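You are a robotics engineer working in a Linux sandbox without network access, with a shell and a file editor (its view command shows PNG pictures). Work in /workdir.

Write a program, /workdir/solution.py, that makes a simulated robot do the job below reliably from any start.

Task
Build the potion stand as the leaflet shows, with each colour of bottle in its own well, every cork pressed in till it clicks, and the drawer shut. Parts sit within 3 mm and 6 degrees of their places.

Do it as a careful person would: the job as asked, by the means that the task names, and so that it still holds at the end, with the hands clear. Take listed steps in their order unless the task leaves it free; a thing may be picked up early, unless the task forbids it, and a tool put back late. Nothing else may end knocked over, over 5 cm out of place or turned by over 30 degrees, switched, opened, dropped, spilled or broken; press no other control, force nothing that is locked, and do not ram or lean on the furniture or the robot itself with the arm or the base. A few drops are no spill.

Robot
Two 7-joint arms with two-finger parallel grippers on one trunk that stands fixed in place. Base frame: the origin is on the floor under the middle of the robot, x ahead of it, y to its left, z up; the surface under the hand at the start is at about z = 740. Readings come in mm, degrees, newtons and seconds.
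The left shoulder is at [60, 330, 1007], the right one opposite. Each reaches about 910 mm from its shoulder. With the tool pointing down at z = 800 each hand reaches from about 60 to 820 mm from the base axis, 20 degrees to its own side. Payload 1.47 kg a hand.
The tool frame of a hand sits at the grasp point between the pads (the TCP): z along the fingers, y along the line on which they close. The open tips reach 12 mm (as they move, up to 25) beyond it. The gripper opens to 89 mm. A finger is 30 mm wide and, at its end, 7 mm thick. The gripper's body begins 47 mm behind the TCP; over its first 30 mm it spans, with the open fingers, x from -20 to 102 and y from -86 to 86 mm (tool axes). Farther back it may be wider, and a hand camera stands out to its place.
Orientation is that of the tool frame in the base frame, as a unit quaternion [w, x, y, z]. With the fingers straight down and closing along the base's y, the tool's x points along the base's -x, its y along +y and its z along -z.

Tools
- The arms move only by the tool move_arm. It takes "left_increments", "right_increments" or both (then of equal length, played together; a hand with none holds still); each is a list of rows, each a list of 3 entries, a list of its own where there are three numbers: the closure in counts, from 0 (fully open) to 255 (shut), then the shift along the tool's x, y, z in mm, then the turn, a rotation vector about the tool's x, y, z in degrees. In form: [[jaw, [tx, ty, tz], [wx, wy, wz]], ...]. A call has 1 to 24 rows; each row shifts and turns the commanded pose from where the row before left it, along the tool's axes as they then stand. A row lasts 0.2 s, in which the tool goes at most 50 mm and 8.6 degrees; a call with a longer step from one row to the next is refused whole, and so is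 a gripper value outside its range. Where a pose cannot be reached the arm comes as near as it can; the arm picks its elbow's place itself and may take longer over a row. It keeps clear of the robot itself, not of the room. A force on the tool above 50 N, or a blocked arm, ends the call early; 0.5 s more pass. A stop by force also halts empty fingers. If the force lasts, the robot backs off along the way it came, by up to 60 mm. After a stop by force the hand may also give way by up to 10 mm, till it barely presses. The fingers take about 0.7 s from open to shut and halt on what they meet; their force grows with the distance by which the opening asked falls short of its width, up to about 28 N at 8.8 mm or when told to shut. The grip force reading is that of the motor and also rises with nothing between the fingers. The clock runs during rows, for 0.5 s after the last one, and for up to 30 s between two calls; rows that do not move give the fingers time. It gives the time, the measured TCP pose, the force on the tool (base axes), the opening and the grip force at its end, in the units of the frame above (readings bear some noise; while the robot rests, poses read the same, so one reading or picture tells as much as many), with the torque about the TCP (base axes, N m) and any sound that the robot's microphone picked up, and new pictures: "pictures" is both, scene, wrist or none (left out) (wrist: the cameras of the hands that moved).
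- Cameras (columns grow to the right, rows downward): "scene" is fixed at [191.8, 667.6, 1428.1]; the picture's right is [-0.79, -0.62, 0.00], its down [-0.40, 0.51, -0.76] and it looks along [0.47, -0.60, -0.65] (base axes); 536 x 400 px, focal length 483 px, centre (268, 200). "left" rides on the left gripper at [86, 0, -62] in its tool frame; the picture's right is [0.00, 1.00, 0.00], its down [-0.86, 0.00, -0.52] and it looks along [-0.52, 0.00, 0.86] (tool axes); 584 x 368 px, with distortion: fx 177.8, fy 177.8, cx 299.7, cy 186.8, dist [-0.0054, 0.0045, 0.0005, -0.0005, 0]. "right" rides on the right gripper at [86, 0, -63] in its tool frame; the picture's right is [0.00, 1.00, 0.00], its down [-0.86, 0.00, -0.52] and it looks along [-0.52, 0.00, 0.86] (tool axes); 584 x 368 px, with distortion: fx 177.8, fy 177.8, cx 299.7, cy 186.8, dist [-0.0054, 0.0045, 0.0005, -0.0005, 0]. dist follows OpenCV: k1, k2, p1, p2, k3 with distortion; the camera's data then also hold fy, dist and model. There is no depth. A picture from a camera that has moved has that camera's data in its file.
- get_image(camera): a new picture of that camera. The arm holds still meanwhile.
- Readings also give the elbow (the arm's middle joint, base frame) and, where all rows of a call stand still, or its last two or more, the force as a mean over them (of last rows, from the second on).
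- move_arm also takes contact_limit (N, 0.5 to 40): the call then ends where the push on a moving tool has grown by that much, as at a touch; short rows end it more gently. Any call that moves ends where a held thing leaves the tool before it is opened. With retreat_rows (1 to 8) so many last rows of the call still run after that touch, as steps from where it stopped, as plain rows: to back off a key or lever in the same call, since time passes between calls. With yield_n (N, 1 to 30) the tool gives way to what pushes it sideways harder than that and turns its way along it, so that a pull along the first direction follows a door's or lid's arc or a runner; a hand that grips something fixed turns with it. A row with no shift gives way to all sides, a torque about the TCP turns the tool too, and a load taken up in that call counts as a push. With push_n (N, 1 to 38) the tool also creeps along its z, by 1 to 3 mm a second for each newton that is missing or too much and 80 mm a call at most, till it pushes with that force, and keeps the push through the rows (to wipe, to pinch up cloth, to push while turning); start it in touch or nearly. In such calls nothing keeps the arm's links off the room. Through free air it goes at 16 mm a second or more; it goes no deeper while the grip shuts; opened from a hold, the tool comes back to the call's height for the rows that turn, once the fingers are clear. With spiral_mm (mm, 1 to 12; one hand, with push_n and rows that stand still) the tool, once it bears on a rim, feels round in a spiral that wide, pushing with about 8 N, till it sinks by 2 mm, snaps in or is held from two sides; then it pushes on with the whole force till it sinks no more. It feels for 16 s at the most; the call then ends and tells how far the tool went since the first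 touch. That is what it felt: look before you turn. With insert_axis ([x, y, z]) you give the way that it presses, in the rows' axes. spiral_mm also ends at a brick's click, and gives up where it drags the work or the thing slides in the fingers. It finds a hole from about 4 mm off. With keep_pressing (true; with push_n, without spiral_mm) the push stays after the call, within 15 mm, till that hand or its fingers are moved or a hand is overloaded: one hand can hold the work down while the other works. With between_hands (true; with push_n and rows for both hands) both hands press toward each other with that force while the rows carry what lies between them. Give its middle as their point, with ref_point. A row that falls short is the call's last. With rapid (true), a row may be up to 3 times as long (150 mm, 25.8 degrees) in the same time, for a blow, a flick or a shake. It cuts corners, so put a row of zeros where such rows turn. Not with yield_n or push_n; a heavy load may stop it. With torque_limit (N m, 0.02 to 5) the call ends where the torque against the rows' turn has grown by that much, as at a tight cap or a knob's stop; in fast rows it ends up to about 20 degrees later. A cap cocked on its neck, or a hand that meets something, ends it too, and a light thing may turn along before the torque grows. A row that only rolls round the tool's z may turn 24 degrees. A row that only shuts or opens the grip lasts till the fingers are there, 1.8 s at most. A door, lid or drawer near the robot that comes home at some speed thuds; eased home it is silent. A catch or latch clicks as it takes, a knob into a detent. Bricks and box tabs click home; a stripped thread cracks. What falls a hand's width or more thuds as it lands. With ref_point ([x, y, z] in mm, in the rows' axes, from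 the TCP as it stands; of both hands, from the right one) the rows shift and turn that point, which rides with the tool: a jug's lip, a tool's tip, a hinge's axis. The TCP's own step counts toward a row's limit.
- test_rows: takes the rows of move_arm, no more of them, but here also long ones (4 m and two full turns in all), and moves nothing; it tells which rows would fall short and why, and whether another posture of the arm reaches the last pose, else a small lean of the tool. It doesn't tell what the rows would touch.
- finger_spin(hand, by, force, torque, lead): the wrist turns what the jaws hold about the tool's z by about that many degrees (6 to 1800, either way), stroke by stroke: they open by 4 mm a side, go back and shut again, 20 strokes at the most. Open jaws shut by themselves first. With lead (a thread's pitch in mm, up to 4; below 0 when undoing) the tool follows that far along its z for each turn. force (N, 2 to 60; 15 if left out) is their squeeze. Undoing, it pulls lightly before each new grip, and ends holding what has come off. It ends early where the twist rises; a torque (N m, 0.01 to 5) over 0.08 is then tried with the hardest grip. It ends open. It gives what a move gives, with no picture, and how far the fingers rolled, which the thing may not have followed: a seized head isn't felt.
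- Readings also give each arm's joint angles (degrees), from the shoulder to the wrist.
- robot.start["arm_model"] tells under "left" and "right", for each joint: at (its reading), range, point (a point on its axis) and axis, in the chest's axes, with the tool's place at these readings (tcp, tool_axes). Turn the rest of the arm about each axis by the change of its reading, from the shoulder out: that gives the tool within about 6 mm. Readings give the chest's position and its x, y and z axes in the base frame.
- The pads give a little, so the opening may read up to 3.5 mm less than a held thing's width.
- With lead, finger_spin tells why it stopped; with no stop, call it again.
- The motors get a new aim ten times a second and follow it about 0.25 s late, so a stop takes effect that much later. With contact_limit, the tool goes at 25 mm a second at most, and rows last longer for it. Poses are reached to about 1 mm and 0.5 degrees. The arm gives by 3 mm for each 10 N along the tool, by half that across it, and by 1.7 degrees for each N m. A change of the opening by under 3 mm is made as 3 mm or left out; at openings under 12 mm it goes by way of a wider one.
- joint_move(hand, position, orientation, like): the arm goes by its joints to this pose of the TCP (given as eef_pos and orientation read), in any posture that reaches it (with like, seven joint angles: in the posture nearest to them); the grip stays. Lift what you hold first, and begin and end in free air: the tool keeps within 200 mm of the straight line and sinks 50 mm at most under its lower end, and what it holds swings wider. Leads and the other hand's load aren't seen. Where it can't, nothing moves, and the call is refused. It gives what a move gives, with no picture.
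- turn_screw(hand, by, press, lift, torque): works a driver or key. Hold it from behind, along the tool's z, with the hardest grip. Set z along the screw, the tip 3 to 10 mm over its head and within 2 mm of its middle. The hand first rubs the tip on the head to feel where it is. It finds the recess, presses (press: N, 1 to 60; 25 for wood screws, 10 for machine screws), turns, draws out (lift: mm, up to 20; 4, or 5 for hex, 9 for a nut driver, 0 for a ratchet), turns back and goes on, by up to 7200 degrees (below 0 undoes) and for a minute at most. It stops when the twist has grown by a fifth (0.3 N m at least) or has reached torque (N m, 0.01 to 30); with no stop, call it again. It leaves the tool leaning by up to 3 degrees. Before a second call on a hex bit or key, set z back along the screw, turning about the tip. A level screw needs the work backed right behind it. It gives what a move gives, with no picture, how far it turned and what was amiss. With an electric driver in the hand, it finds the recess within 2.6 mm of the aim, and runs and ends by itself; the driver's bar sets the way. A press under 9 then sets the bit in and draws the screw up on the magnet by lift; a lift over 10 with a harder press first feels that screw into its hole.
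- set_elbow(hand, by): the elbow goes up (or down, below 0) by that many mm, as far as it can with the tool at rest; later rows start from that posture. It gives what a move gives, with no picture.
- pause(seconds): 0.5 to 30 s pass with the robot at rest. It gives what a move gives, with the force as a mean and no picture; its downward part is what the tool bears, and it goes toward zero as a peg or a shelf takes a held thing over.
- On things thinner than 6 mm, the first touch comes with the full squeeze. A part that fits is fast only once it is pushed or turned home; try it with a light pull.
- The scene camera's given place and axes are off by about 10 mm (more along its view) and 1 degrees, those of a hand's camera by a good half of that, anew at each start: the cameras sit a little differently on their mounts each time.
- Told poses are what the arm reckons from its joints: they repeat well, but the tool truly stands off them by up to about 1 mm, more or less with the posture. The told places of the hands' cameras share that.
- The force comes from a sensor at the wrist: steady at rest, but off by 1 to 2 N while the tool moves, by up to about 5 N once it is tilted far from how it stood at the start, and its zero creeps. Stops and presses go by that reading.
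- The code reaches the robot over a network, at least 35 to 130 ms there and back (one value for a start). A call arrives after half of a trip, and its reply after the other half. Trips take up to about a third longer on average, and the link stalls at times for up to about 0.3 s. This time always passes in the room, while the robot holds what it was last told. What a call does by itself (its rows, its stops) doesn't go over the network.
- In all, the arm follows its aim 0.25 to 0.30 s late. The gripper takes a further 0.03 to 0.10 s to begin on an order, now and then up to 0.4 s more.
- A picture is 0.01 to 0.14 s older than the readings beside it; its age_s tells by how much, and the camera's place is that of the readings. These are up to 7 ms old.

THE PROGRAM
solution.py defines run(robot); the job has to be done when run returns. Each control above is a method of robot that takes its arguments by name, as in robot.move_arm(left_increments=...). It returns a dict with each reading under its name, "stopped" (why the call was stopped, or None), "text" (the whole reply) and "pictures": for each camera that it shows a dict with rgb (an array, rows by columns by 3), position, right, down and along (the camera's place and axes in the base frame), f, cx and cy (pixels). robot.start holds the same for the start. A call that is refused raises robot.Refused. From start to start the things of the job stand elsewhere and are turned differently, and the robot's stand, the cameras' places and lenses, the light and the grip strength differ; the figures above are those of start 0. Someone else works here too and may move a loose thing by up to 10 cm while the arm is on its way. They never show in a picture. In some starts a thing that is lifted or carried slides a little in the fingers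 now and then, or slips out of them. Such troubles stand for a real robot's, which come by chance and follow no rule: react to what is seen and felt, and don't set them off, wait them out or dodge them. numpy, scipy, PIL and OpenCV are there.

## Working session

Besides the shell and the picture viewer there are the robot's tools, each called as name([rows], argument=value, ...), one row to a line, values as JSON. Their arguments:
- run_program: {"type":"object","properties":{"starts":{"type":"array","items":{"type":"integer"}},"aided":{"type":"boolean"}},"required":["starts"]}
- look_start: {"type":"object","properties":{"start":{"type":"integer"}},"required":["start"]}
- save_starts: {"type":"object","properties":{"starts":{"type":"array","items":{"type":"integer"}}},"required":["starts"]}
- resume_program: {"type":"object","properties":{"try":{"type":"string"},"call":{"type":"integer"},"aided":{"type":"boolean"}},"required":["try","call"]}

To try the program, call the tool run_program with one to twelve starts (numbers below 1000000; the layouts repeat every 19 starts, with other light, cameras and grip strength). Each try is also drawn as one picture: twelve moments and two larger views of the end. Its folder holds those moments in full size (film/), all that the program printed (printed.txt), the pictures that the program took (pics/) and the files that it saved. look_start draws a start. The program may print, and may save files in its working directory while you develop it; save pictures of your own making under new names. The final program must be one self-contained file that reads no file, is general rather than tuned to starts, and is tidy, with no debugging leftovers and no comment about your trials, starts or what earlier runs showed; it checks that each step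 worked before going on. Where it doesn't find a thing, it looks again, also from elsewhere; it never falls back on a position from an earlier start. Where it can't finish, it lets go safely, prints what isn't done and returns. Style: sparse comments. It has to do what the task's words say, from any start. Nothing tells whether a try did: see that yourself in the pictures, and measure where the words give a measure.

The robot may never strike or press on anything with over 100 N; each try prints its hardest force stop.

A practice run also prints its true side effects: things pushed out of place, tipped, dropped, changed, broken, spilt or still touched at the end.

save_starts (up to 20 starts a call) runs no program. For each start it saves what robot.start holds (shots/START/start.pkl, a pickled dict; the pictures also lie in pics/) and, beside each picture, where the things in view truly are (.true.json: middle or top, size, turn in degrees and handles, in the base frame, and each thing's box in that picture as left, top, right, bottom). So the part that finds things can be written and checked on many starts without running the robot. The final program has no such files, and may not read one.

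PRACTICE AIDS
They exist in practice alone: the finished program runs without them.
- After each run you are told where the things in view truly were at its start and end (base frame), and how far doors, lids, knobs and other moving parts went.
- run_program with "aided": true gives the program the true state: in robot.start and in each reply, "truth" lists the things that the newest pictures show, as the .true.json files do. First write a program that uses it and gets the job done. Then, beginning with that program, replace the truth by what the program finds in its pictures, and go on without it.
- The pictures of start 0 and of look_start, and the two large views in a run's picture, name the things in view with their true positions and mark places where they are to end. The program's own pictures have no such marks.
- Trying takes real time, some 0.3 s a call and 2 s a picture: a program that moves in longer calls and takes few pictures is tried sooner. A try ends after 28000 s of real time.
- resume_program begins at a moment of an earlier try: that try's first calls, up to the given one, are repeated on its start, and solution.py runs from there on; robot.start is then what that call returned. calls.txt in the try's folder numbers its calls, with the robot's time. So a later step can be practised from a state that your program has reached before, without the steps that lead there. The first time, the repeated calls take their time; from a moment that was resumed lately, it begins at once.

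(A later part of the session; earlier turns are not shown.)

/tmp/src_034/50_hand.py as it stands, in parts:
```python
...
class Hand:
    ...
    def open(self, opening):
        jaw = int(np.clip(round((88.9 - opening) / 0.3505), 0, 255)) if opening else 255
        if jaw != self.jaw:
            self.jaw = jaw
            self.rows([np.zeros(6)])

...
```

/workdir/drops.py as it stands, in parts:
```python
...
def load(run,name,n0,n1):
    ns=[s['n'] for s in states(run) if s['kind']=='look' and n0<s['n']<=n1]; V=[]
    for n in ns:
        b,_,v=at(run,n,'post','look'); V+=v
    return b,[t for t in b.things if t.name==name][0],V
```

run_program(starts=[78,79,80,81,82,83,84,85])

```text
start 78: the program ran to its end; ended at 1257 s after 899 calls; force stops 0; side effects: none; picture: runs/034_start78/film.png
truly, at the start (base frame, mm): potion stand base middle [480.0, -121.0, 757.0], turned -89.0 degrees; stepped side middle [506.0, 15.0, 830.0], turned 1.0 degrees; stepped side middle [513.0, -255.0, 830.0], turned 1.0 degrees; three-well shelf middle [341.0, -384.0, 760.0], turned -89.0 degrees; two-well shelf middle [416.0, -382.0, 760.0], turned -89.0 degrees; potions sign middle [566.0, -374.0, 766.0], turned -89.0 degrees; herb drawer middle [491.0, -375.0, 762.0], turned -89.0 degrees; potion bottle middle [397.0, 12.0, 769.0], turned 151.0 degrees; potion bottle middle [283.0, 161.0, 769.0], turned -64.0 degrees; potion bottle middle [247.0, 22.0, 751.0], turned -91.0 degrees; potion bottle middle [312.0, 267.0, 763.0], turned 169.0 degrees; potion bottle middle [284.0, 220.0, 769.0], turned -146.0 degrees; cork middle [413.0, 223.0, 753.0], turned -11.0 degrees; cork middle [501.0, 169.0, 753.0], turned 61.0 degrees; cork middle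 [366.0, 117.0, 753.0], turned -151.0 degrees; cork middle [589.0, 141.0, 753.0], turned 46.0 degrees
truly, at the end (base frame, mm): potion stand base middle [482.0, -120.0, 757.0], turned -89.0 degrees; stepped side middle [481.0, -58.0, 836.0], turned 1.0 degrees; stepped side middle [484.0, -182.0, 836.0], turned 1.0 degrees; three-well shelf middle [455.0, -121.0, 799.0], turned -89.0 degrees; two-well shelf middle [497.0, -119.0, 839.0], turned -89.0 degrees; potions sign middle [525.0, -119.0, 917.0], turned -89.0 degrees; herb drawer middle [448.0, -121.0, 776.0], turned -89.0 degrees; potion bottle middle [454.0, -85.0, 821.0], turned 154.0 degrees; potion bottle middle [455.0, -121.0, 821.0], turned 172.0 degrees; potion bottle middle [456.0, -157.0, 821.0], turned 126.0 degrees; potion bottle middle [497.0, -99.0, 861.0], turned 85.0 degrees; potion bottle middle [498.0, -139.0, 861.0], turned 130.0 degrees; cork middle [456.0, -157.0, 847.0], turned 147.0 degrees; cork middle [497.0, -99.0, 887.0], turned 170.0 degrees; cork middle [498.0, -139.0, 887.0], turned 172.0 degrees; cork middle [455.0, -121.0, 847.0], turned 171.0 degrees
The potion stand is built.

start 79: the program ran to its end; ended at 1107 s after 821 calls; force stops 0; side effects: none; picture: runs/034_start79/film.png
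truly, at the start (base frame, mm): potion stand base middle [508.0, 25.0, 757.0], turned -94.0 degrees; stepped side middle [548.0, 157.0, 830.0], turned -4.0 degrees; stepped side middle [527.0, -112.0, 830.0], turned -4.0 degrees; three-well shelf middle [343.0, -223.0, 760.0], turned -94.0 degrees; two-well shelf middle [418.0, -229.0, 760.0], turned -94.0 degrees; potions sign middle [567.0, -235.0, 766.0], turned -94.0 degrees; herb drawer middle [493.0, -229.0, 762.0], turned -94.0 degrees; potion bottle middle [469.0, 424.0, 751.0], turned -7.0 degrees; potion bottle middle [454.0, 281.0, 769.0], turned 134.0 degrees; potion bottle middle [597.0, 217.0, 769.0], turned -163.0 degrees; potion bottle middle [388.0, 378.0, 769.0], turned 135.0 degrees; potion bottle middle [477.0, 216.0, 769.0], turned -43.0 degrees; cork middle [424.0, 191.0, 753.0], turned -2.0 degrees; cork middle [338.0, 297.0, 753.0], turned 16.0 degrees; cork middle [378.0, 317.0, 753.0], turned 90.0 degrees; cork middle [595.0, 355.0, 753.0], turned -42.0 degrees
truly, at the end (base frame, mm): potion stand base middle [509.0, 25.0, 757.0], turned -94.0 degrees; stepped side middle [514.0, 87.0, 836.0], turned -5.0 degrees; stepped side middle [504.0, -37.0, 836.0], turned -5.0 degrees; three-well shelf middle [482.0, 27.0, 799.0], turned -95.0 degrees; two-well shelf middle [524.0, 24.0, 839.0], turned -94.0 degrees; potions sign middle [552.0, 21.0, 917.0], turned -95.0 degrees; herb drawer middle [475.0, 28.0, 776.0], turned -95.0 degrees; potion bottle middle [485.0, 63.0, 821.0], turned -157.0 degrees; potion bottle middle [482.0, 27.0, 821.0], turned 22.0 degrees; potion bottle middle [479.0, -9.0, 821.0], turned -44.0 degrees; potion bottle middle [526.0, 43.0, 861.0], turned -53.0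 degrees; potion bottle middle [522.0, 3.0, 861.0], turned -147.0 degrees; cork middle [485.0, 63.0, 847.0], turned 142.0 degrees; cork middle [526.0, 43.0, 887.0], turned 162.0 degrees; cork middle [479.0, -9.0, 847.0], turned 173.0 degrees; cork middle [522.0, 3.0, 887.0], turned 179.0 degrees
The potion stand is built.

start 80: the program ran to its end; ended at 1216 s after 877 calls; force stops 0; side effects: none; picture: runs/034_start80/film.png
truly, at the start (base frame, mm): potion stand base middle [632.0, 23.0, 757.0], turned -90.0 degrees; stepped side middle [662.0, 158.0, 830.0], turned 0.0 degrees; stepped side middle [663.0, -112.0, 830.0], turned 0.0 degrees; three-well shelf middle [488.0, -237.0, 760.0], turned -90.0 degrees; two-well shelf middle [563.0, -237.0, 760.0], turned -90.0 degrees; potions sign middle [713.0, -232.0, 766.0], turned -90.0 degrees; herb drawer middle [638.0, -232.0, 762.0], turned -90.0 degrees; potion bottle middle [438.0, 344.0, 769.0], turned -179.0 degrees; potion bottle middle [720.0, 216.0, 769.0], turned -12.0 degrees; potion bottle middle [570.0, 416.0, 751.0], turned 176.0 degrees; potion bottle middle [449.0, 186.0, 769.0], turned -175.0 degrees; potion bottle middle [557.0, 145.0, 769.0], turned 36.0 degrees; cork middle [505.0, 357.0, 753.0], turned -61.0 degrees; cork middle [438.0, 147.0, 753.0], turned -66.0 degrees; cork middle [700.0, 404.0, 747.0], turned 59.0 degrees; cork middle [492.0, 237.0, 753.0], turned -17.0 degrees
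truly, at the end (base frame, mm): potion stand base middle [634.0, 22.0, 757.0], turned -90.0 degrees; stepped side middle [635.0, 84.0, 836.0], turned 0.0 degrees; stepped side middle [635.0, -40.0, 836.0], turned 0.0 degrees; three-well shelf middle [607.0, 22.0, 799.0], turned -90.0 degrees; two-well shelf middle [649.0, 22.0, 839.0], turned -90.0 degrees; potions sign middle [677.0, 23.0, 917.0], turned -90.0 degrees; herb drawer middle [600.0, 22.0, 776.0], turned -90.0 degrees; potion bottle middle [607.0, 58.0, 821.0], turned -113.0 degrees; potion bottle middle [607.0, 22.0, 821.0], turned 7.0 degrees; potion bottle middle [608.0, -14.0, 821.0], turned 106.0 degrees; potion bottle middle [649.0, 42.0, 861.0], turned -64.0 degrees; potion bottle middle [650.0, 2.0, 861.0], turned 36.0 degrees; cork middle [607.0, 22.0, 847.0], turned -144.0 degrees; cork middle [650.0, 2.0, 887.0], turned -158.0 degrees; cork middle [608.0, -14.0, 847.0], turned 105.0 degrees; cork middle [649.0, 42.0, 887.0], turned 164.0 degrees
The potion stand is built.

start 81: the program ran to its end; ended at 1381 s after 959 calls; force stops 0; side effects: none; picture: runs/034_start81/film.png
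truly, at the start (base frame, mm): potion stand base middle [529.0, 72.0, 757.0], turned -91.0 degrees; stepped side middle [561.0, 207.0, 830.0], turned -1.0 degrees; stepped side middle [556.0, -63.0, 830.0], turned -1.0 degrees; three-well shelf middle [378.0, -185.0, 760.0], turned -91.0 degrees; two-well shelf middle [453.0, -186.0, 760.0], turned -91.0 degrees; potions sign middle [603.0, -184.0, 766.0], turned -91.0 degrees; herb drawer middle [520.0, -143.0, 762.0], turned -95.0 degrees; potion bottle middle [453.0, 195.0, 769.0], turned -25.0 degrees; potion bottle middle [414.0, 283.0, 769.0], turned -132.0 degrees; potion bottle middle [542.0, 335.0, 769.0], turned 174.0 degrees; potion bottle middle [567.0, 390.0, 769.0], turned -99.0 degrees; potion bottle middle [376.0, 428.0, 769.0], turned -162.0 degrees; cork middle [338.0, 257.0, 753.0], turned 35.0 degrees; cork middle [497.0, 249.0, 753.0], turned -14.0 degrees; cork middle [638.0, 391.0, 754.0], turned -85.0 degrees; cork middle [578.0, 442.0, 750.0], turned 69.0 degrees
truly, at the end (base frame, mm): potion stand base middle [530.0, 72.0, 757.0], turned -91.0 degrees; stepped side middle [532.0, 134.0, 836.0], turned -1.0 degrees; stepped side middle [529.0, 10.0, 836.0], turned -1.0 degrees; three-well shelf middle [503.0, 72.0, 799.0], turned -91.0 degrees; two-well shelf middle [545.0, 71.0, 839.0], turned -91.0 degrees; potions sign middle [573.0, 71.0, 917.0], turned -91.0 degrees; herb drawer middle [496.0, 72.0, 776.0], turned -91.0 degrees; potion bottle middle [504.0, 108.0, 821.0], turned -106.0 degrees; potion bottle middle [503.0, 72.0, 821.0], turned 64.0 degrees; potion bottle middle [503.0, 36.0, 821.0], turned -69.0 degrees; potion bottle middle [546.0, 91.0, 861.0], turned -171.0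 degrees; potion bottle middle [545.0, 51.0, 861.0], turned -1.0 degrees; cork middle [504.0, 108.0, 847.0], turned -167.0 degrees; cork middle [545.0, 51.0, 887.0], turned -152.0 degrees; cork middle [503.0, 72.0, 847.0], turned -124.0 degrees; cork middle [503.0, 36.0, 847.0], turned -105.0 degrees
the cork of the blue bottle isn't where it was
The potion stand is built.

start 82: the program ran to its end; ended at 1172 s after 859 calls; force stops 0; side effects: none; picture: runs/034_start82/film.png
truly, at the start (base frame, mm): potion stand base middle [611.0, -65.0, 757.0], turned -91.0 degrees; stepped side middle [643.0, 70.0, 830.0], turned -1.0 degrees; stepped side middle [639.0, -200.0, 830.0], turned -1.0 degrees; three-well shelf middle [462.0, -323.0, 760.0], turned -91.0 degrees; two-well shelf middle [537.0, -324.0, 760.0], turned -91.0 degrees; potions sign middle [687.0, -321.0, 766.0], turned -91.0 degrees; herb drawer middle [433.0, -61.0, 762.0], turned 127.0 degrees; potion bottle middle [563.0, 325.0, 752.0], turned 1.0 degrees; potion bottle middle [691.0, 108.0, 769.0], turned 143.0 degrees; potion bottle middle [745.0, 179.0, 769.0], turned 17.0 degrees; potion bottle middle [546.0, 186.0, 769.0], turned 16.0 degrees; potion bottle middle [675.0, 284.0, 769.0], turned 76.0 degrees; cork middle [541.0, 58.0, 753.0], turned -156.0 degrees; cork middle [432.0, 50.0, 753.0], turned 15.0 degrees; cork middle [398.0, 295.0, 747.0], turned -160.0 degrees; cork middle [608.0, 274.0, 753.0], turned -37.0 degrees
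truly, at the end (base frame, mm): potion stand base middle [612.0, -65.0, 757.0], turned -91.0 degrees; stepped side middle [613.0, -2.0, 836.0], turned -1.0 degrees; stepped side middle [612.0, -126.0, 836.0], turned -1.0 degrees; three-well shelf middle [585.0, -64.0, 799.0], turned -91.0 degrees; two-well shelf middle [627.0, -64.0, 839.0], turned -91.0 degrees; potions sign middle [655.0, -65.0, 917.0], turned -91.0 degrees; herb drawer middle [578.0, -64.0, 776.0], turned -91.0 degrees; potion bottle middle [586.0, -28.0, 821.0], turned -53.0 degrees; potion bottle middle [585.0, -64.0, 821.0], turned 177.0 degrees; potion bottle middle [585.0, -100.0, 821.0], turned 77.0 degrees; potion bottle middle [627.0, -44.0, 861.0], turned 98.0 degrees; potion bottle middle [627.0, -84.0, 861.0], turned 34.0 degrees; cork middle [585.0, -100.0, 847.0], turned 165.0 degrees; cork middle [627.0, -44.0, 887.0], turned -162.0 degrees; cork middle [586.0, -28.0, 847.0], turned 45.0 degrees; cork middle [627.0, -84.0, 887.0], turned 170.0 degrees
The potion stand is built.

start 83: the program ran to its end; ended at 1390 s after 974 calls; force stops 0; side effects: none; picture: runs/034_start83/film.png
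truly, at the start (base frame, mm): potion stand base middle [664.0, -57.0, 757.0], turned -91.0 degrees; stepped side middle [697.0, 77.0, 830.0], turned -1.0 degrees; stepped side middle [690.0, -193.0, 830.0], turned -1.0 degrees; three-well shelf middle [512.0, -313.0, 760.0], turned -91.0 degrees; two-well shelf middle [587.0, -315.0, 760.0], turned -91.0 degrees; potions sign middle [737.0, -314.0, 766.0], turned -91.0 degrees; herb drawer middle [662.0, -312.0, 762.0], turned -91.0 degrees; potion bottle middle [622.0, 156.0, 769.0], turned 142.0 degrees; potion bottle middle [793.0, 270.0, 769.0], turned -11.0 degrees; potion bottle middle [526.0, 128.0, 769.0], turned -114.0 degrees; potion bottle middle [519.0, 332.0, 751.0], turned -4.0 degrees; potion bottle middle [734.0, 278.0, 769.0], turned -57.0 degrees; cork middle [433.0, 231.0, 747.0], turned 154.0 degrees; cork middle [753.0, 43.0, 753.0], turned -28.0 degrees; cork middle [606.0, 79.0, 753.0], turned -146.0 degrees; cork middle [742.0, 141.0, 753.0], turned -2.0 degrees
truly, at the end (base frame, mm): potion stand base middle [665.0, -56.0, 757.0], turned -91.0 degrees; stepped side middle [667.0, 6.0, 836.0], turned -1.0 degrees; stepped side middle [664.0, -118.0, 836.0], turned -1.0 degrees; three-well shelf middle [637.0, -56.0, 799.0], turned -91.0 degrees; two-well shelf middle [680.0, -56.0, 839.0], turned -91.0 degrees; potions sign middle [708.0, -57.0, 917.0], turned -91.0 degrees; herb drawer middle [631.0, -55.0, 776.0], turned -91.0 degrees; potion bottle middle [639.0, -20.0, 821.0], turned 65.0 degrees; potion bottle middle [638.0, -56.0, 821.0], turned -39.0 degrees; potion bottle middle [637.0, -92.0, 821.0], turned -154.0 degrees; potion bottle middle [681.0, -36.0, 861.0], turned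 -108.0 degrees; potion bottle middle [680.0, -76.0, 861.0], turned -41.0 degrees; cork middle [681.0, -36.0, 887.0], turned 160.0 degrees; cork middle [639.0, -20.0, 847.0], turned 130.0 degrees; cork middle [638.0, -56.0, 847.0], turned -38.0 degrees; cork middle [680.0, -76.0, 887.0], turned 148.0 degrees
the cork of the green bottle isn't where it was
the cork of the red bottle isn't where it was
the cork of the red bottle lies otherwise than was thought
The potion stand is built.

start 84: the program ran to its end; ended at 1241 s after 892 calls; force stops 0; side effects: none; picture: runs/034_start84/film.png
truly, at the start (base frame, mm): potion stand base middle [440.0, -63.0, 757.0], turned -89.0 degrees; stepped side middle [468.0, 72.0, 830.0], turned 1.0 degrees; stepped side middle [472.0, -198.0, 830.0], turned 1.0 degrees; three-well shelf middle [299.0, -325.0, 760.0], turned -89.0 degrees; two-well shelf middle [374.0, -324.0, 760.0], turned -89.0 degrees; potions sign middle [524.0, -317.0, 766.0], turned -89.0 degrees; herb drawer middle [308.0, -152.0, 762.0], turned 84.0 degrees; potion bottle middle [291.0, 129.0, 769.0], turned 177.0 degrees; potion bottle middle [477.0, 197.0, 769.0], turned 114.0 degrees; potion bottle middle [254.0, 324.0, 751.0], turned -180.0 degrees; potion bottle middle [242.0, 137.0, 769.0], turned 68.0 degrees; potion bottle middle [354.0, 312.0, 763.0], turned 180.0 degrees; cork middle [372.0, 48.0, 753.0], turned -95.0 degrees; cork middle [406.0, 226.0, 753.0], turned 163.0 degrees; cork middle [528.0, 260.0, 753.0], turned -41.0 degrees; cork middle [485.0, 274.0, 753.0], turned -89.0 degrees
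truly, at the end (base frame, mm): potion stand base middle [442.0, -63.0, 757.0], turned -89.0 degrees; stepped side middle [441.0, -1.0, 836.0], turned 1.0 degrees; stepped side middle [443.0, -125.0, 836.0], turned 1.0 degrees; three-well shelf middle [414.0, -63.0, 799.0], turned -89.0 degrees; two-well shelf middle [456.0, -62.0, 839.0], turned -89.0 degrees; potions sign middle [485.0, -62.0, 917.0], turned -89.0 degrees; herb drawer middle [408.0, -63.0, 776.0], turned -89.0 degrees; potion bottle middle [414.0, -26.0, 821.0], turned 17.0 degrees; potion bottle middle [415.0, -62.0, 821.0], turned -120.0 degrees; potion bottle middle [415.0, -98.0, 821.0], turned 68.0 degrees; potion bottle middle [457.0, -42.0, 861.0], turned -73.0 degrees; potion bottle middle [457.0, -82.0, 861.0], turned 1.0 degrees; cork middle [415.0, -62.0, 847.0], turned -144.0 degrees; cork middle [414.0, -26.0, 847.0], turned -148.0 degrees; cork middle [457.0, -42.0, 887.0], turned -148.0 degrees; cork middle [415.0, -98.0, 847.0], turned 172.0 degrees
The potion stand is built.

start 85: the program ran to its end; ended at 1379 s after 968 calls; force stops 0; side effects: none; picture: runs/034_start85/film.png
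truly, at the start (base frame, mm): potion stand base middle [495.0, -17.0, 757.0], turned -90.0 degrees; stepped side middle [524.0, 118.0, 830.0], turned 0.0 degrees; stepped side middle [525.0, -152.0, 830.0], turned 0.0 degrees; three-well shelf middle [351.0, -278.0, 760.0], turned -90.0 degrees; two-well shelf middle [426.0, -278.0, 760.0], turned -90.0 degrees; potions sign middle [576.0, -272.0, 766.0], turned -90.0 degrees; herb drawer middle [501.0, -272.0, 762.0], turned -90.0 degrees; potion bottle middle [648.0, 222.0, 769.0], turned 20.0 degrees; potion bottle middle [471.0, 309.0, 769.0], turned 60.0 degrees; potion bottle middle [567.0, 294.0, 769.0], turned -143.0 degrees; potion bottle middle [486.0, 224.0, 769.0], turned 166.0 degrees; potion bottle middle [305.0, 315.0, 769.0], turned -166.0 degrees; cork middle [540.0, 364.0, 747.0], turned 60.0 degrees; cork middle [448.0, 131.0, 753.0], turned 14.0 degrees; cork middle [563.0, 147.0, 753.0], turned -158.0 degrees; cork middle [336.0, 186.0, 753.0], turned 159.0 degrees
truly, at the end (base frame, mm): potion stand base middle [497.0, -17.0, 757.0], turned -90.0 degrees; stepped side middle [497.0, 45.0, 836.0], turned 0.0 degrees; stepped side middle [497.0, -79.0, 836.0], turned 0.0 degrees; three-well shelf middle [469.0, -17.0, 799.0], turned -90.0 degrees; two-well shelf middle [511.0, -17.0, 839.0], turned -90.0 degrees; potions sign middle [540.0, -17.0, 917.0], turned -90.0 degrees; herb drawer middle [463.0, -17.0, 776.0], turned -90.0 degrees; potion bottle middle [470.0, 19.0, 821.0], turned 41.0 degrees; potion bottle middle [470.0, -16.0, 821.0], turned -60.0 degrees; potion bottle middle [470.0, -53.0, 821.0], turned 177.0 degrees; potion bottle middle [512.0, 3.0, 861.0], turned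 -72.0 degrees; potion bottle middle [512.0, -37.0, 861.0], turned 100.0 degrees; cork middle [470.0, 19.0, 847.0], turned -155.0 degrees; cork middle [470.0, -16.0, 847.0], turned 175.0 degrees; cork middle [470.0, -53.0, 847.0], turned -172.0 degrees; cork middle [512.0, -37.0, 887.0], turned -178.0 degrees
the left side slipped out of the right hand
the blue bottle isn't where it was
The potion stand is built.
```

```bash
cd /workdir; ls runs/034_start78; sed -n 880,900p runs/034_start78/calls.txt | cut -c1-220; grep -c "snap" runs/034_*/calls.txt; ls runs/034_start78/film; ls runs/034_start78/pics | tail -8
```

```text
calls.txt
film
film.png
pics
printed.txt
solution.py
880 1234.4 s joint_move
881 1236.1 s move_arm
882 1237.2 s move_arm
883 1238.5 s joint_move
884 1239.9 s move_arm
885 1242.2 s move_arm
886 1243.0 s move_arm
887 1243.8 s move_arm
888 1244.5 s move_arm
889 1245.3 s move_arm
890 1246.1 s move_arm
891 1248.2 s move_arm
892 1249.0 s move_arm
893 1250.0 s move_arm
894 1251.2 s move_arm
895 1252.6 s move_arm
896 1254.9 s joint_move
897 1256.3 s joint_move
898 1257.4 s pause
runs/034_start78/calls.txt:0
runs/034_start79/calls.txt:0
runs/034_start80/calls.txt:0
runs/034_start81/calls.txt:0
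runs/034_start82/calls.txt:0
runs/034_start83/calls.txt:0
runs/034_start84/calls.txt:0
runs/034_start85/calls.txt:0
00_0s.png
01_40s.png
02_87s.png
03_126s.png
04_210s.png
05_293s.png
06_453s.png
07_623s.png
08_769s.png
09_901s.png
10_1112s.png
11_1257s.png
926_left.json
926_left.png
927_right.json
927_right.png
931_left.json
931_left.png
932_right.json
932_right.png
```

run_program(starts=[86,87,88,89,90,91,92,93])

```text
start 86: the program ran to its end; ended at 1401 s after 956 calls; force stops 0; side effects: none; picture: runs/035_start86/film.png
truly, at the start (base frame, mm): potion stand base middle [556.0, 30.0, 757.0], turned -89.0 degrees; stepped side middle [583.0, 165.0, 830.0], turned 1.0 degrees; stepped side middle [588.0, -105.0, 830.0], turned 1.0 degrees; three-well shelf middle [416.0, -233.0, 760.0], turned -89.0 degrees; two-well shelf middle [491.0, -232.0, 760.0], turned -89.0 degrees; potions sign middle [641.0, -224.0, 766.0], turned -89.0 degrees; herb drawer middle [566.0, -225.0, 762.0], turned -89.0 degrees; potion bottle middle [587.0, 372.0, 769.0], turned -11.0 degrees; potion bottle middle [645.0, 271.0, 769.0], turned 101.0 degrees; potion bottle middle [317.0, 255.0, 751.0], turned 92.0 degrees; potion bottle middle [573.0, 206.0, 769.0], turned -154.0 degrees; potion bottle middle [677.0, 312.0, 769.0], turned 167.0 degrees; cork middle [351.0, 295.0, 753.0], turned -83.0 degrees; cork middle [444.0, 176.0, 753.0], turned 26.0 degrees; cork middle [539.0, 373.0, 753.0], turned -73.0 degrees; cork middle [608.0, 314.0, 753.0], turned -48.0 degrees
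truly, at the end (base frame, mm): potion stand base middle [557.0, 29.0, 757.0], turned -89.0 degrees; stepped side middle [556.0, 91.0, 836.0], turned 1.0 degrees; stepped side middle [559.0, -33.0, 836.0], turned 1.0 degrees; three-well shelf middle [530.0, 29.0, 799.0], turned -89.0 degrees; two-well shelf middle [572.0, 29.0, 839.0], turned -89.0 degrees; potions sign middle [600.0, 30.0, 917.0], turned -89.0 degrees; herb drawer middle [523.0, 28.0, 776.0], turned -89.0 degrees; potion bottle middle [530.0, 64.0, 821.0], turned -97.0 degrees; potion bottle middle [530.0, 28.0, 821.0], turned 123.0 degrees; potion bottle middle [531.0, -7.0, 821.0], turned -26.0 degrees; potion bottle middle [572.0, 50.0, 861.0], turned -69.0 degrees; potion bottle middle [573.0, 9.0, 861.0], turned 147.0 degrees; cork middle [573.0, 9.0, 887.0], turned -175.0 degrees; cork middle [530.0, 28.0, 847.0], turned -108.0 degrees; cork middle [530.0, 64.0, 847.0], turned -146.0 degrees; cork middle [531.0, -7.0, 847.0], turned -174.0 degrees
the cork of the green bottle isn't where it was
the cork of the blue bottle has shifted too far in the fingers
The potion stand is built.

start 87: the program ran to its end; ended at 1146 s after 830 calls; force stops 0; side effects: none; picture: runs/035_start87/film.png
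truly, at the start (base frame, mm): potion stand base middle [490.0, -7.0, 757.0], turned -90.0 degrees; stepped side middle [520.0, 128.0, 830.0], turned 0.0 degrees; stepped side middle [520.0, -142.0, 830.0], turned 0.0 degrees; three-well shelf middle [345.0, -267.0, 760.0], turned -90.0 degrees; two-well shelf middle [420.0, -267.0, 760.0], turned -90.0 degrees; potions sign middle [570.0, -262.0, 766.0], turned -90.0 degrees; herb drawer middle [658.0, -295.0, 762.0], turned 163.0 degrees; potion bottle middle [298.0, 392.0, 751.0], turned -180.0 degrees; potion bottle middle [522.0, 262.0, 769.0], turned -119.0 degrees; potion bottle middle [504.0, 324.0, 769.0], turned 167.0 degrees; potion bottle middle [434.0, 380.0, 751.0], turned 5.0 degrees; potion bottle middle [401.0, 207.0, 769.0], turned -144.0 degrees; cork middle [363.0, 344.0, 753.0], turned 158.0 degrees; cork middle [431.0, 295.0, 753.0], turned 36.0 degrees; cork middle [451.0, 192.0, 753.0], turned -151.0 degrees; cork middle [554.0, 303.0, 753.0], turned 27.0 degrees
truly, at the end (base frame, mm): potion stand base middle [492.0, -7.0, 757.0], turned -90.0 degrees; stepped side middle [493.0, 55.0, 836.0], turned 0.0 degrees; stepped side middle [492.0, -69.0, 836.0], turned 0.0 degrees; three-well shelf middle [465.0, -6.0, 799.0], turned -90.0 degrees; two-well shelf middle [506.0, -7.0, 839.0], turned -90.0 degrees; potions sign middle [535.0, -7.0, 917.0], turned -90.0 degrees; herb drawer middle [458.0, -6.0, 776.0], turned -90.0 degrees; potion bottle middle [465.0, 29.0, 821.0], turned 91.0 degrees; potion bottle middle [465.0, -6.0, 821.0], turned -20.0 degrees; potion bottle middle [465.0, -42.0, 821.0], turned 123.0 degrees; potion bottle middle [507.0, 13.0, 861.0], turned -139.0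 degrees; potion bottle middle [507.0, -27.0, 861.0], turned 59.0 degrees; cork middle [507.0, -27.0, 887.0], turned -175.0 degrees; cork middle [507.0, 13.0, 887.0], turned 104.0 degrees; cork middle [465.0, -6.0, 847.0], turned -171.0 degrees; cork middle [465.0, 29.0, 847.0], turned 148.0 degrees
The potion stand is built.

start 88: the program ran to its end; ended at 1187 s after 854 calls; force stops 0; side effects: none; picture: runs/035_start88/film.png
truly, at the start (base frame, mm): potion stand base middle [625.0, -13.0, 757.0], turned -88.0 degrees; stepped side middle [651.0, 123.0, 830.0], turned 2.0 degrees; stepped side middle [660.0, -147.0, 830.0], turned 2.0 degrees; three-well shelf middle [489.0, -278.0, 760.0], turned -88.0 degrees; two-well shelf middle [564.0, -275.0, 760.0], turned -88.0 degrees; potions sign middle [714.0, -265.0, 766.0], turned -88.0 degrees; herb drawer middle [639.0, -268.0, 762.0], turned -88.0 degrees; potion bottle middle [545.0, 151.0, 769.0], turned 117.0 degrees; potion bottle middle [767.0, 254.0, 769.0], turned 0.0 degrees; potion bottle middle [485.0, 184.0, 769.0], turned -69.0 degrees; potion bottle middle [380.0, 316.0, 752.0], turned 87.0 degrees; potion bottle middle [495.0, 329.0, 769.0], turned -176.0 degrees; cork middle [428.0, 133.0, 753.0], turned -74.0 degrees; cork middle [503.0, 264.0, 753.0], turned -11.0 degrees; cork middle [545.0, 312.0, 754.0], turned -83.0 degrees; cork middle [464.0, 258.0, 753.0], turned -35.0 degrees
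truly, at the end (base frame, mm): potion stand base middle [627.0, -12.0, 757.0], turned -88.0 degrees; stepped side middle [626.0, 50.0, 836.0], turned 2.0 degrees; stepped side middle [630.0, -74.0, 836.0], turned 2.0 degrees; three-well shelf middle [600.0, -13.0, 799.0], turned -88.0 degrees; two-well shelf middle [642.0, -12.0, 839.0], turned -88.0 degrees; potions sign middle [670.0, -11.0, 917.0], turned -88.0 degrees; herb drawer middle [593.0, -13.0, 776.0], turned -88.0 degrees; potion bottle middle [599.0, 23.0, 821.0], turned 31.0 degrees; potion bottle middle [600.0, -13.0, 821.0], turned 7.0 degrees; potion bottle middle [602.0, -49.0, 821.0], turned -50.0 degrees; potion bottle middle [642.0, 9.0, 861.0], turned -9.0 degrees; potion bottle middle [642.0, -31.0, 861.0], turned -94.0 degrees; cork middle [642.0, -31.0, 887.0], turned -163.0 degrees; cork middle [600.0, -13.0, 847.0], turned 166.0 degrees; cork middle [599.0, 23.0, 847.0], turned -144.0 degrees; cork middle [642.0, 9.0, 887.0], turned 138.0 degrees
the right hand didn't get to its place (out of reach)
The potion stand is built.

start 89: the program ran to its end; ended at 1300 s after 958 calls; force stops 0; side effects: none; picture: runs/035_start89/film.png
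truly, at the start (base frame, mm): potion stand base middle [490.0, -7.0, 757.0], turned -90.0 degrees; stepped side middle [520.0, 128.0, 830.0], turned 0.0 degrees; stepped side middle [520.0, -142.0, 830.0], turned 0.0 degrees; three-well shelf middle [345.0, -267.0, 760.0], turned -90.0 degrees; two-well shelf middle [420.0, -267.0, 760.0], turned -90.0 degrees; potions sign middle [570.0, -262.0, 766.0], turned -90.0 degrees; herb drawer middle [495.0, -262.0, 762.0], turned -90.0 degrees; potion bottle middle [466.0, 213.0, 769.0], turned -132.0 degrees; potion bottle middle [265.0, 113.0, 752.0], turned 91.0 degrees; potion bottle middle [491.0, 337.0, 769.0], turned -17.0 degrees; potion bottle middle [627.0, 258.0, 769.0], turned -75.0 degrees; potion bottle middle [410.0, 205.0, 769.0], turned 45.0 degrees; cork middle [580.0, 212.0, 753.0], turned 14.0 degrees; cork middle [628.0, 370.0, 748.0], turned 151.0 degrees; cork middle [260.0, 149.0, 747.0], turned -18.0 degrees; cork middle [366.0, 339.0, 753.0], turned 19.0 degrees
truly, at the end (base frame, mm): potion stand base middle [492.0, -7.0, 757.0], turned -90.0 degrees; stepped side middle [492.0, 55.0, 836.0], turned 0.0 degrees; stepped side middle [492.0, -69.0, 836.0], turned 0.0 degrees; three-well shelf middle [465.0, -7.0, 799.0], turned -90.0 degrees; two-well shelf middle [507.0, -7.0, 839.0], turned -90.0 degrees; potions sign middle [535.0, -7.0, 917.0], turned -90.0 degrees; herb drawer middle [458.0, -7.0, 776.0], turned -90.0 degrees; potion bottle middle [465.0, 29.0, 821.0], turned 122.0 degrees; potion bottle middle [465.0, -7.0, 821.0], turned -73.0 degrees; potion bottle middle [465.0, -43.0, 821.0], turned 114.0 degrees; potion bottle middle [507.0, 12.0, 861.0], turned -34.0 degrees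; potion bottle middle [507.0, -27.0, 861.0], turned -9.0 degrees; cork middle [507.0, 12.0, 887.0], turned 146.0 degrees; cork middle [507.0, -27.0, 887.0], turned -142.0 degrees; cork middle [465.0, -7.0, 847.0], turned 6.0 degrees; cork middle [465.0, 29.0, 847.0], turned -176.0 degrees
the blue bottle isn't where it was
The potion stand is built.

start 90: the program ran to its end; ended at 1276 s after 924 calls; force stops 0; side effects: none; picture: runs/035_start90/film.png
truly, at the start (base frame, mm): potion stand base middle [601.0, 87.0, 757.0], turned -88.0 degrees; stepped side middle [627.0, 223.0, 830.0], turned 2.0 degrees; stepped side middle [635.0, -47.0, 830.0], turned 2.0 degrees; three-well shelf middle [464.0, -177.0, 760.0], turned -88.0 degrees; two-well shelf middle [539.0, -175.0, 760.0], turned -88.0 degrees; potions sign middle [689.0, -165.0, 766.0], turned -88.0 degrees; herb drawer middle [774.0, -177.0, 762.0], turned -14.0 degrees; potion bottle middle [527.0, 211.0, 769.0], turned -136.0 degrees; potion bottle middle [366.0, 356.0, 751.0], turned -85.0 degrees; potion bottle middle [665.0, 389.0, 769.0], turned -106.0 degrees; potion bottle middle [604.0, 341.0, 769.0], turned 59.0 degrees; potion bottle middle [691.0, 283.0, 769.0], turned 78.0 degrees; cork middle [464.0, 414.0, 753.0], turned -12.0 degrees; cork middle [672.0, 346.0, 753.0], turned -151.0 degrees; cork middle [555.0, 421.0, 753.0], turned 10.0 degrees; cork middle [640.0, 247.0, 753.0], turned 8.0 degrees
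truly, at the end (base frame, mm): potion stand base middle [604.0, 87.0, 757.0], turned -88.0 degrees; stepped side middle [602.0, 149.0, 836.0], turned 2.0 degrees; stepped side middle [606.0, 25.0, 836.0], turned 2.0 degrees; three-well shelf middle [577.0, 86.0, 799.0], turned -88.0 degrees; two-well shelf middle [618.0, 87.0, 839.0], turned -88.0 degrees; potions sign middle [647.0, 88.0, 917.0], turned -88.0 degrees; herb drawer middle [570.0, 86.0, 776.0], turned -88.0 degrees; potion bottle middle [576.0, 122.0, 821.0], turned -73.0 degrees; potion bottle middle [577.0, 85.0, 821.0], turned 69.0 degrees; potion bottle middle [578.0, 49.0, 821.0], turned -27.0 degrees; potion bottle middle [618.0, 107.0, 861.0], turned 103.0 degrees; potion bottle middle [619.0, 67.0, 861.0], turned 102.0 degrees; cork middle [618.0, 107.0, 887.0], turned -144.0 degrees; cork middle [576.0, 122.0, 847.0], turned -148.0 degrees; cork middle [619.0, 67.0, 887.0], turned -15.0 degrees; cork middle [578.0, 49.0, 847.0], turned -141.0 degrees
the cork of the pink bottle isn't where it was
The potion stand is built.

start 91: the program ran to its end; ended at 1217 s after 880 calls; force stops 0; side effects: none; picture: runs/035_start91/film.png
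truly, at the start (base frame, mm): potion stand base middle [561.0, 39.0, 757.0], turned -90.0 degrees; stepped side middle [591.0, 174.0, 830.0], turned 0.0 degrees; stepped side middle [590.0, -96.0, 830.0], turned 0.0 degrees; three-well shelf middle [415.0, -221.0, 760.0], turned -90.0 degrees; two-well shelf middle [490.0, -221.0, 760.0], turned -90.0 degrees; potions sign middle [640.0, -216.0, 766.0], turned -90.0 degrees; herb drawer middle [567.0, -267.0, 762.0], turned -91.0 degrees; potion bottle middle [507.0, 357.0, 769.0], turned 61.0 degrees; potion bottle middle [654.0, 229.0, 769.0], turned 71.0 degrees; potion bottle middle [496.0, 189.0, 769.0], turned 172.0 degrees; potion bottle middle [410.0, 417.0, 763.0], turned -80.0 degrees; potion bottle middle [516.0, 292.0, 769.0], turned -15.0 degrees; cork middle [335.0, 197.0, 747.0], turned 93.0 degrees; cork middle [477.0, 417.0, 747.0], turned -21.0 degrees; cork middle [317.0, 80.0, 747.0], turned -135.0 degrees; cork middle [365.0, 304.0, 753.0], turned 70.0 degrees
truly, at the end (base frame, mm): potion stand base middle [564.0, 38.0, 757.0], turned -90.0 degrees; stepped side middle [564.0, 100.0, 836.0], turned 0.0 degrees; stepped side middle [564.0, -24.0, 836.0], turned 0.0 degrees; three-well shelf middle [536.0, 38.0, 799.0], turned -90.0 degrees; two-well shelf middle [578.0, 38.0, 839.0], turned -90.0 degrees; potions sign middle [606.0, 38.0, 917.0], turned -90.0 degrees; herb drawer middle [530.0, 38.0, 776.0], turned -90.0 degrees; potion bottle middle [537.0, 74.0, 821.0], turned 139.0 degrees; potion bottle middle [537.0, 37.0, 821.0], turned 94.0 degrees; potion bottle middle [537.0, 2.0, 821.0], turned -45.0 degrees; potion bottle middle [579.0, 58.0, 861.0], turned 75.0 degrees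; potion bottle middle [578.0, 18.0, 861.0], turned 88.0 degrees; cork middle [578.0, 18.0, 887.0], turned -159.0 degrees; cork middle [537.0, 74.0, 847.0], turned 103.0 degrees; cork middle [579.0, 58.0, 887.0], turned -155.0 degrees; cork middle [537.0, 1.0, 847.0], turned -139.0 degrees
The potion stand is built.

start 92: the program ran to its end; ended at 1125 s after 826 calls; force stops 0; side effects: none; picture: runs/035_start92/film.png
truly, at the start (base frame, mm): potion stand base middle [537.0, -118.0, 757.0], turned -91.0 degrees; stepped side middle [569.0, 17.0, 830.0], turned -1.0 degrees; stepped side middle [565.0, -253.0, 830.0], turned -1.0 degrees; three-well shelf middle [389.0, -376.0, 760.0], turned -91.0 degrees; two-well shelf middle [464.0, -377.0, 760.0], turned -91.0 degrees; potions sign middle [614.0, -374.0, 766.0], turned -91.0 degrees; herb drawer middle [546.0, -418.0, 762.0], turned 104.0 degrees; potion bottle middle [455.0, 49.0, 769.0], turned -14.0 degrees; potion bottle middle [309.0, 95.0, 751.0], turned 90.0 degrees; potion bottle middle [490.0, 230.0, 769.0], turned -69.0 degrees; potion bottle middle [398.0, 280.0, 751.0], turned 4.0 degrees; potion bottle middle [603.0, 150.0, 769.0], turned 175.0 degrees; cork middle [498.0, 134.0, 753.0], turned 109.0 degrees; cork middle [348.0, 118.0, 753.0], turned 59.0 degrees; cork middle [426.0, 211.0, 753.0], turned 35.0 degrees; cork middle [439.0, 11.0, 753.0], turned 88.0 degrees
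truly, at the end (base frame, mm): potion stand base middle [539.0, -117.0, 757.0], turned -91.0 degrees; stepped side middle [540.0, -55.0, 836.0], turned -1.0 degrees; stepped side middle [538.0, -179.0, 836.0], turned -1.0 degrees; three-well shelf middle [512.0, -116.0, 799.0], turned -91.0 degrees; two-well shelf middle [553.0, -117.0, 839.0], turned -91.0 degrees; potions sign middle [582.0, -118.0, 917.0], turned -91.0 degrees; herb drawer middle [505.0, -116.0, 776.0], turned -91.0 degrees; potion bottle middle [513.0, -80.0, 821.0], turned -36.0 degrees; potion bottle middle [512.0, -116.0, 821.0], turned -107.0 degrees; potion bottle middle [511.0, -152.0, 821.0], turned -73.0 degrees; potion bottle middle [553.0, -97.0, 861.0], turned -158.0 degrees; potion bottle middle [553.0, -137.0, 861.0], turned -90.0 degrees; cork middle [513.0, -80.0, 847.0], turned 164.0 degrees; cork middle [553.0, -97.0, 887.0], turned 170.0 degrees; cork middle [553.0, -137.0, 887.0], turned 20.0 degrees; cork middle [511.0, -152.0, 847.0], turned 171.0 degrees
The potion stand is built.

start 93: the program ran to its end; ended at 1154 s after 846 calls; force stops 0; side effects: none; picture: runs/035_start93/film.png
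truly, at the start (base frame, mm): potion stand base middle [588.0, 52.0, 757.0], turned -90.0 degrees; stepped side middle [619.0, 187.0, 830.0], turned 0.0 degrees; stepped side middle [617.0, -83.0, 830.0], turned 0.0 degrees; three-well shelf middle [441.0, -207.0, 760.0], turned -90.0 degrees; two-well shelf middle [516.0, -207.0, 760.0], turned -90.0 degrees; potions sign middle [666.0, -203.0, 766.0], turned -90.0 degrees; herb drawer middle [591.0, -203.0, 762.0], turned -90.0 degrees; potion bottle middle [533.0, 206.0, 769.0], turned 103.0 degrees; potion bottle middle [555.0, 384.0, 769.0], turned 32.0 degrees; potion bottle middle [708.0, 300.0, 769.0], turned 32.0 degrees; potion bottle middle [360.0, 396.0, 751.0], turned 99.0 degrees; potion bottle middle [350.0, 263.0, 751.0], turned 90.0 degrees; cork middle [498.0, 163.0, 753.0], turned 100.0 degrees; cork middle [668.0, 280.0, 753.0], turned 78.0 degrees; cork middle [654.0, 340.0, 753.0], turned -135.0 degrees; cork middle [404.0, 168.0, 753.0], turned -148.0 degrees
truly, at the end (base frame, mm): potion stand base middle [590.0, 52.0, 757.0], turned -90.0 degrees; stepped side middle [591.0, 113.0, 836.0], turned 0.0 degrees; stepped side middle [590.0, -11.0, 836.0], turned 0.0 degrees; three-well shelf middle [562.0, 51.0, 799.0], turned -90.0 degrees; two-well shelf middle [605.0, 52.0, 839.0], turned -90.0 degrees; potions sign middle [633.0, 51.0, 917.0], turned -90.0 degrees; herb drawer middle [556.0, 52.0, 776.0], turned -91.0 degrees; potion bottle middle [563.0, 87.0, 821.0], turned 163.0 degrees; potion bottle middle [563.0, 51.0, 821.0], turned -53.0 degrees; potion bottle middle [563.0, 15.0, 821.0], turned 114.0 degrees; potion bottle middle [605.0, 71.0, 861.0], turned -158.0 degrees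; potion bottle middle [605.0, 32.0, 861.0], turned -158.0 degrees; cork middle [563.0, 15.0, 847.0], turned -141.0 degrees; cork middle [563.0, 51.0, 847.0], turned -146.0 degrees; cork middle [563.0, 87.0, 847.0], turned 129.0 degrees; cork middle [605.0, 71.0, 887.0], turned -142.0 degrees
the drawer isn't where it was
The potion stand is built.
```

```bash
cd /workdir; cat > t83.py <<'E'
import glob,json,sys,numpy as np,cv2
B={78:(482,-120),79:(509,25),80:(634,22),81:(530,72),82:(612,-65),83:(665,-56),84:(442,-63),85:(497,-17),86:(557,29),87:(492,-7),88:(627,-12),89:(492,-7),90:(604,87),91:(564,38),92:(539,-117),93:(590,52)}
ims=[]
for s,(x,y) in B.items():
    d=glob.glob(f'runs/03[45]_start{s}')[0]
    js=sorted(glob.glob(d+'/pics/*.json'),key=lambda j:int(j.split('/')[-1].split('_')[0]))
    j=[j for j in js if 'right' in j.split('/')[-1]][-1]
    c=json.load(open(j)); im=cv2.imread(j.replace('.json','.png'))
    Q=(np.array([x-8,y,855])-c['position'])@np.array([c['right'],c['down'],c['along']]).T
    u,v=Q[:2]/Q[2]*c['f']+(c['cx'],c['cy']); r=85/Q[2]*c['f']
    M=np.array([[r/200,0,u-r],[0,r/200,v-r]])
    t=cv2.warpAffine(im,M,(400,400),flags=cv2.WARP_INVERSE_MAP|cv2.INTER_CUBIC)
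    cv2.putText(t,str(s),(5,25),0,.9,(0,0,255),2); ims.append(t)
cv2.imwrite('v/m.png',np.vstack([np.hstack(ims[i:i+4]) for i in range(0,16,4)]))
E
python t83.py; cat runs/035_start88/printed.txt; grep -vn "s move_arm$\|s joint_move$\|s get_image$\|s pause$" runs/035_start88/calls.txt | head
```

```text
the right hand didn't get to its place (out of reach)
The potion stand is built.
```

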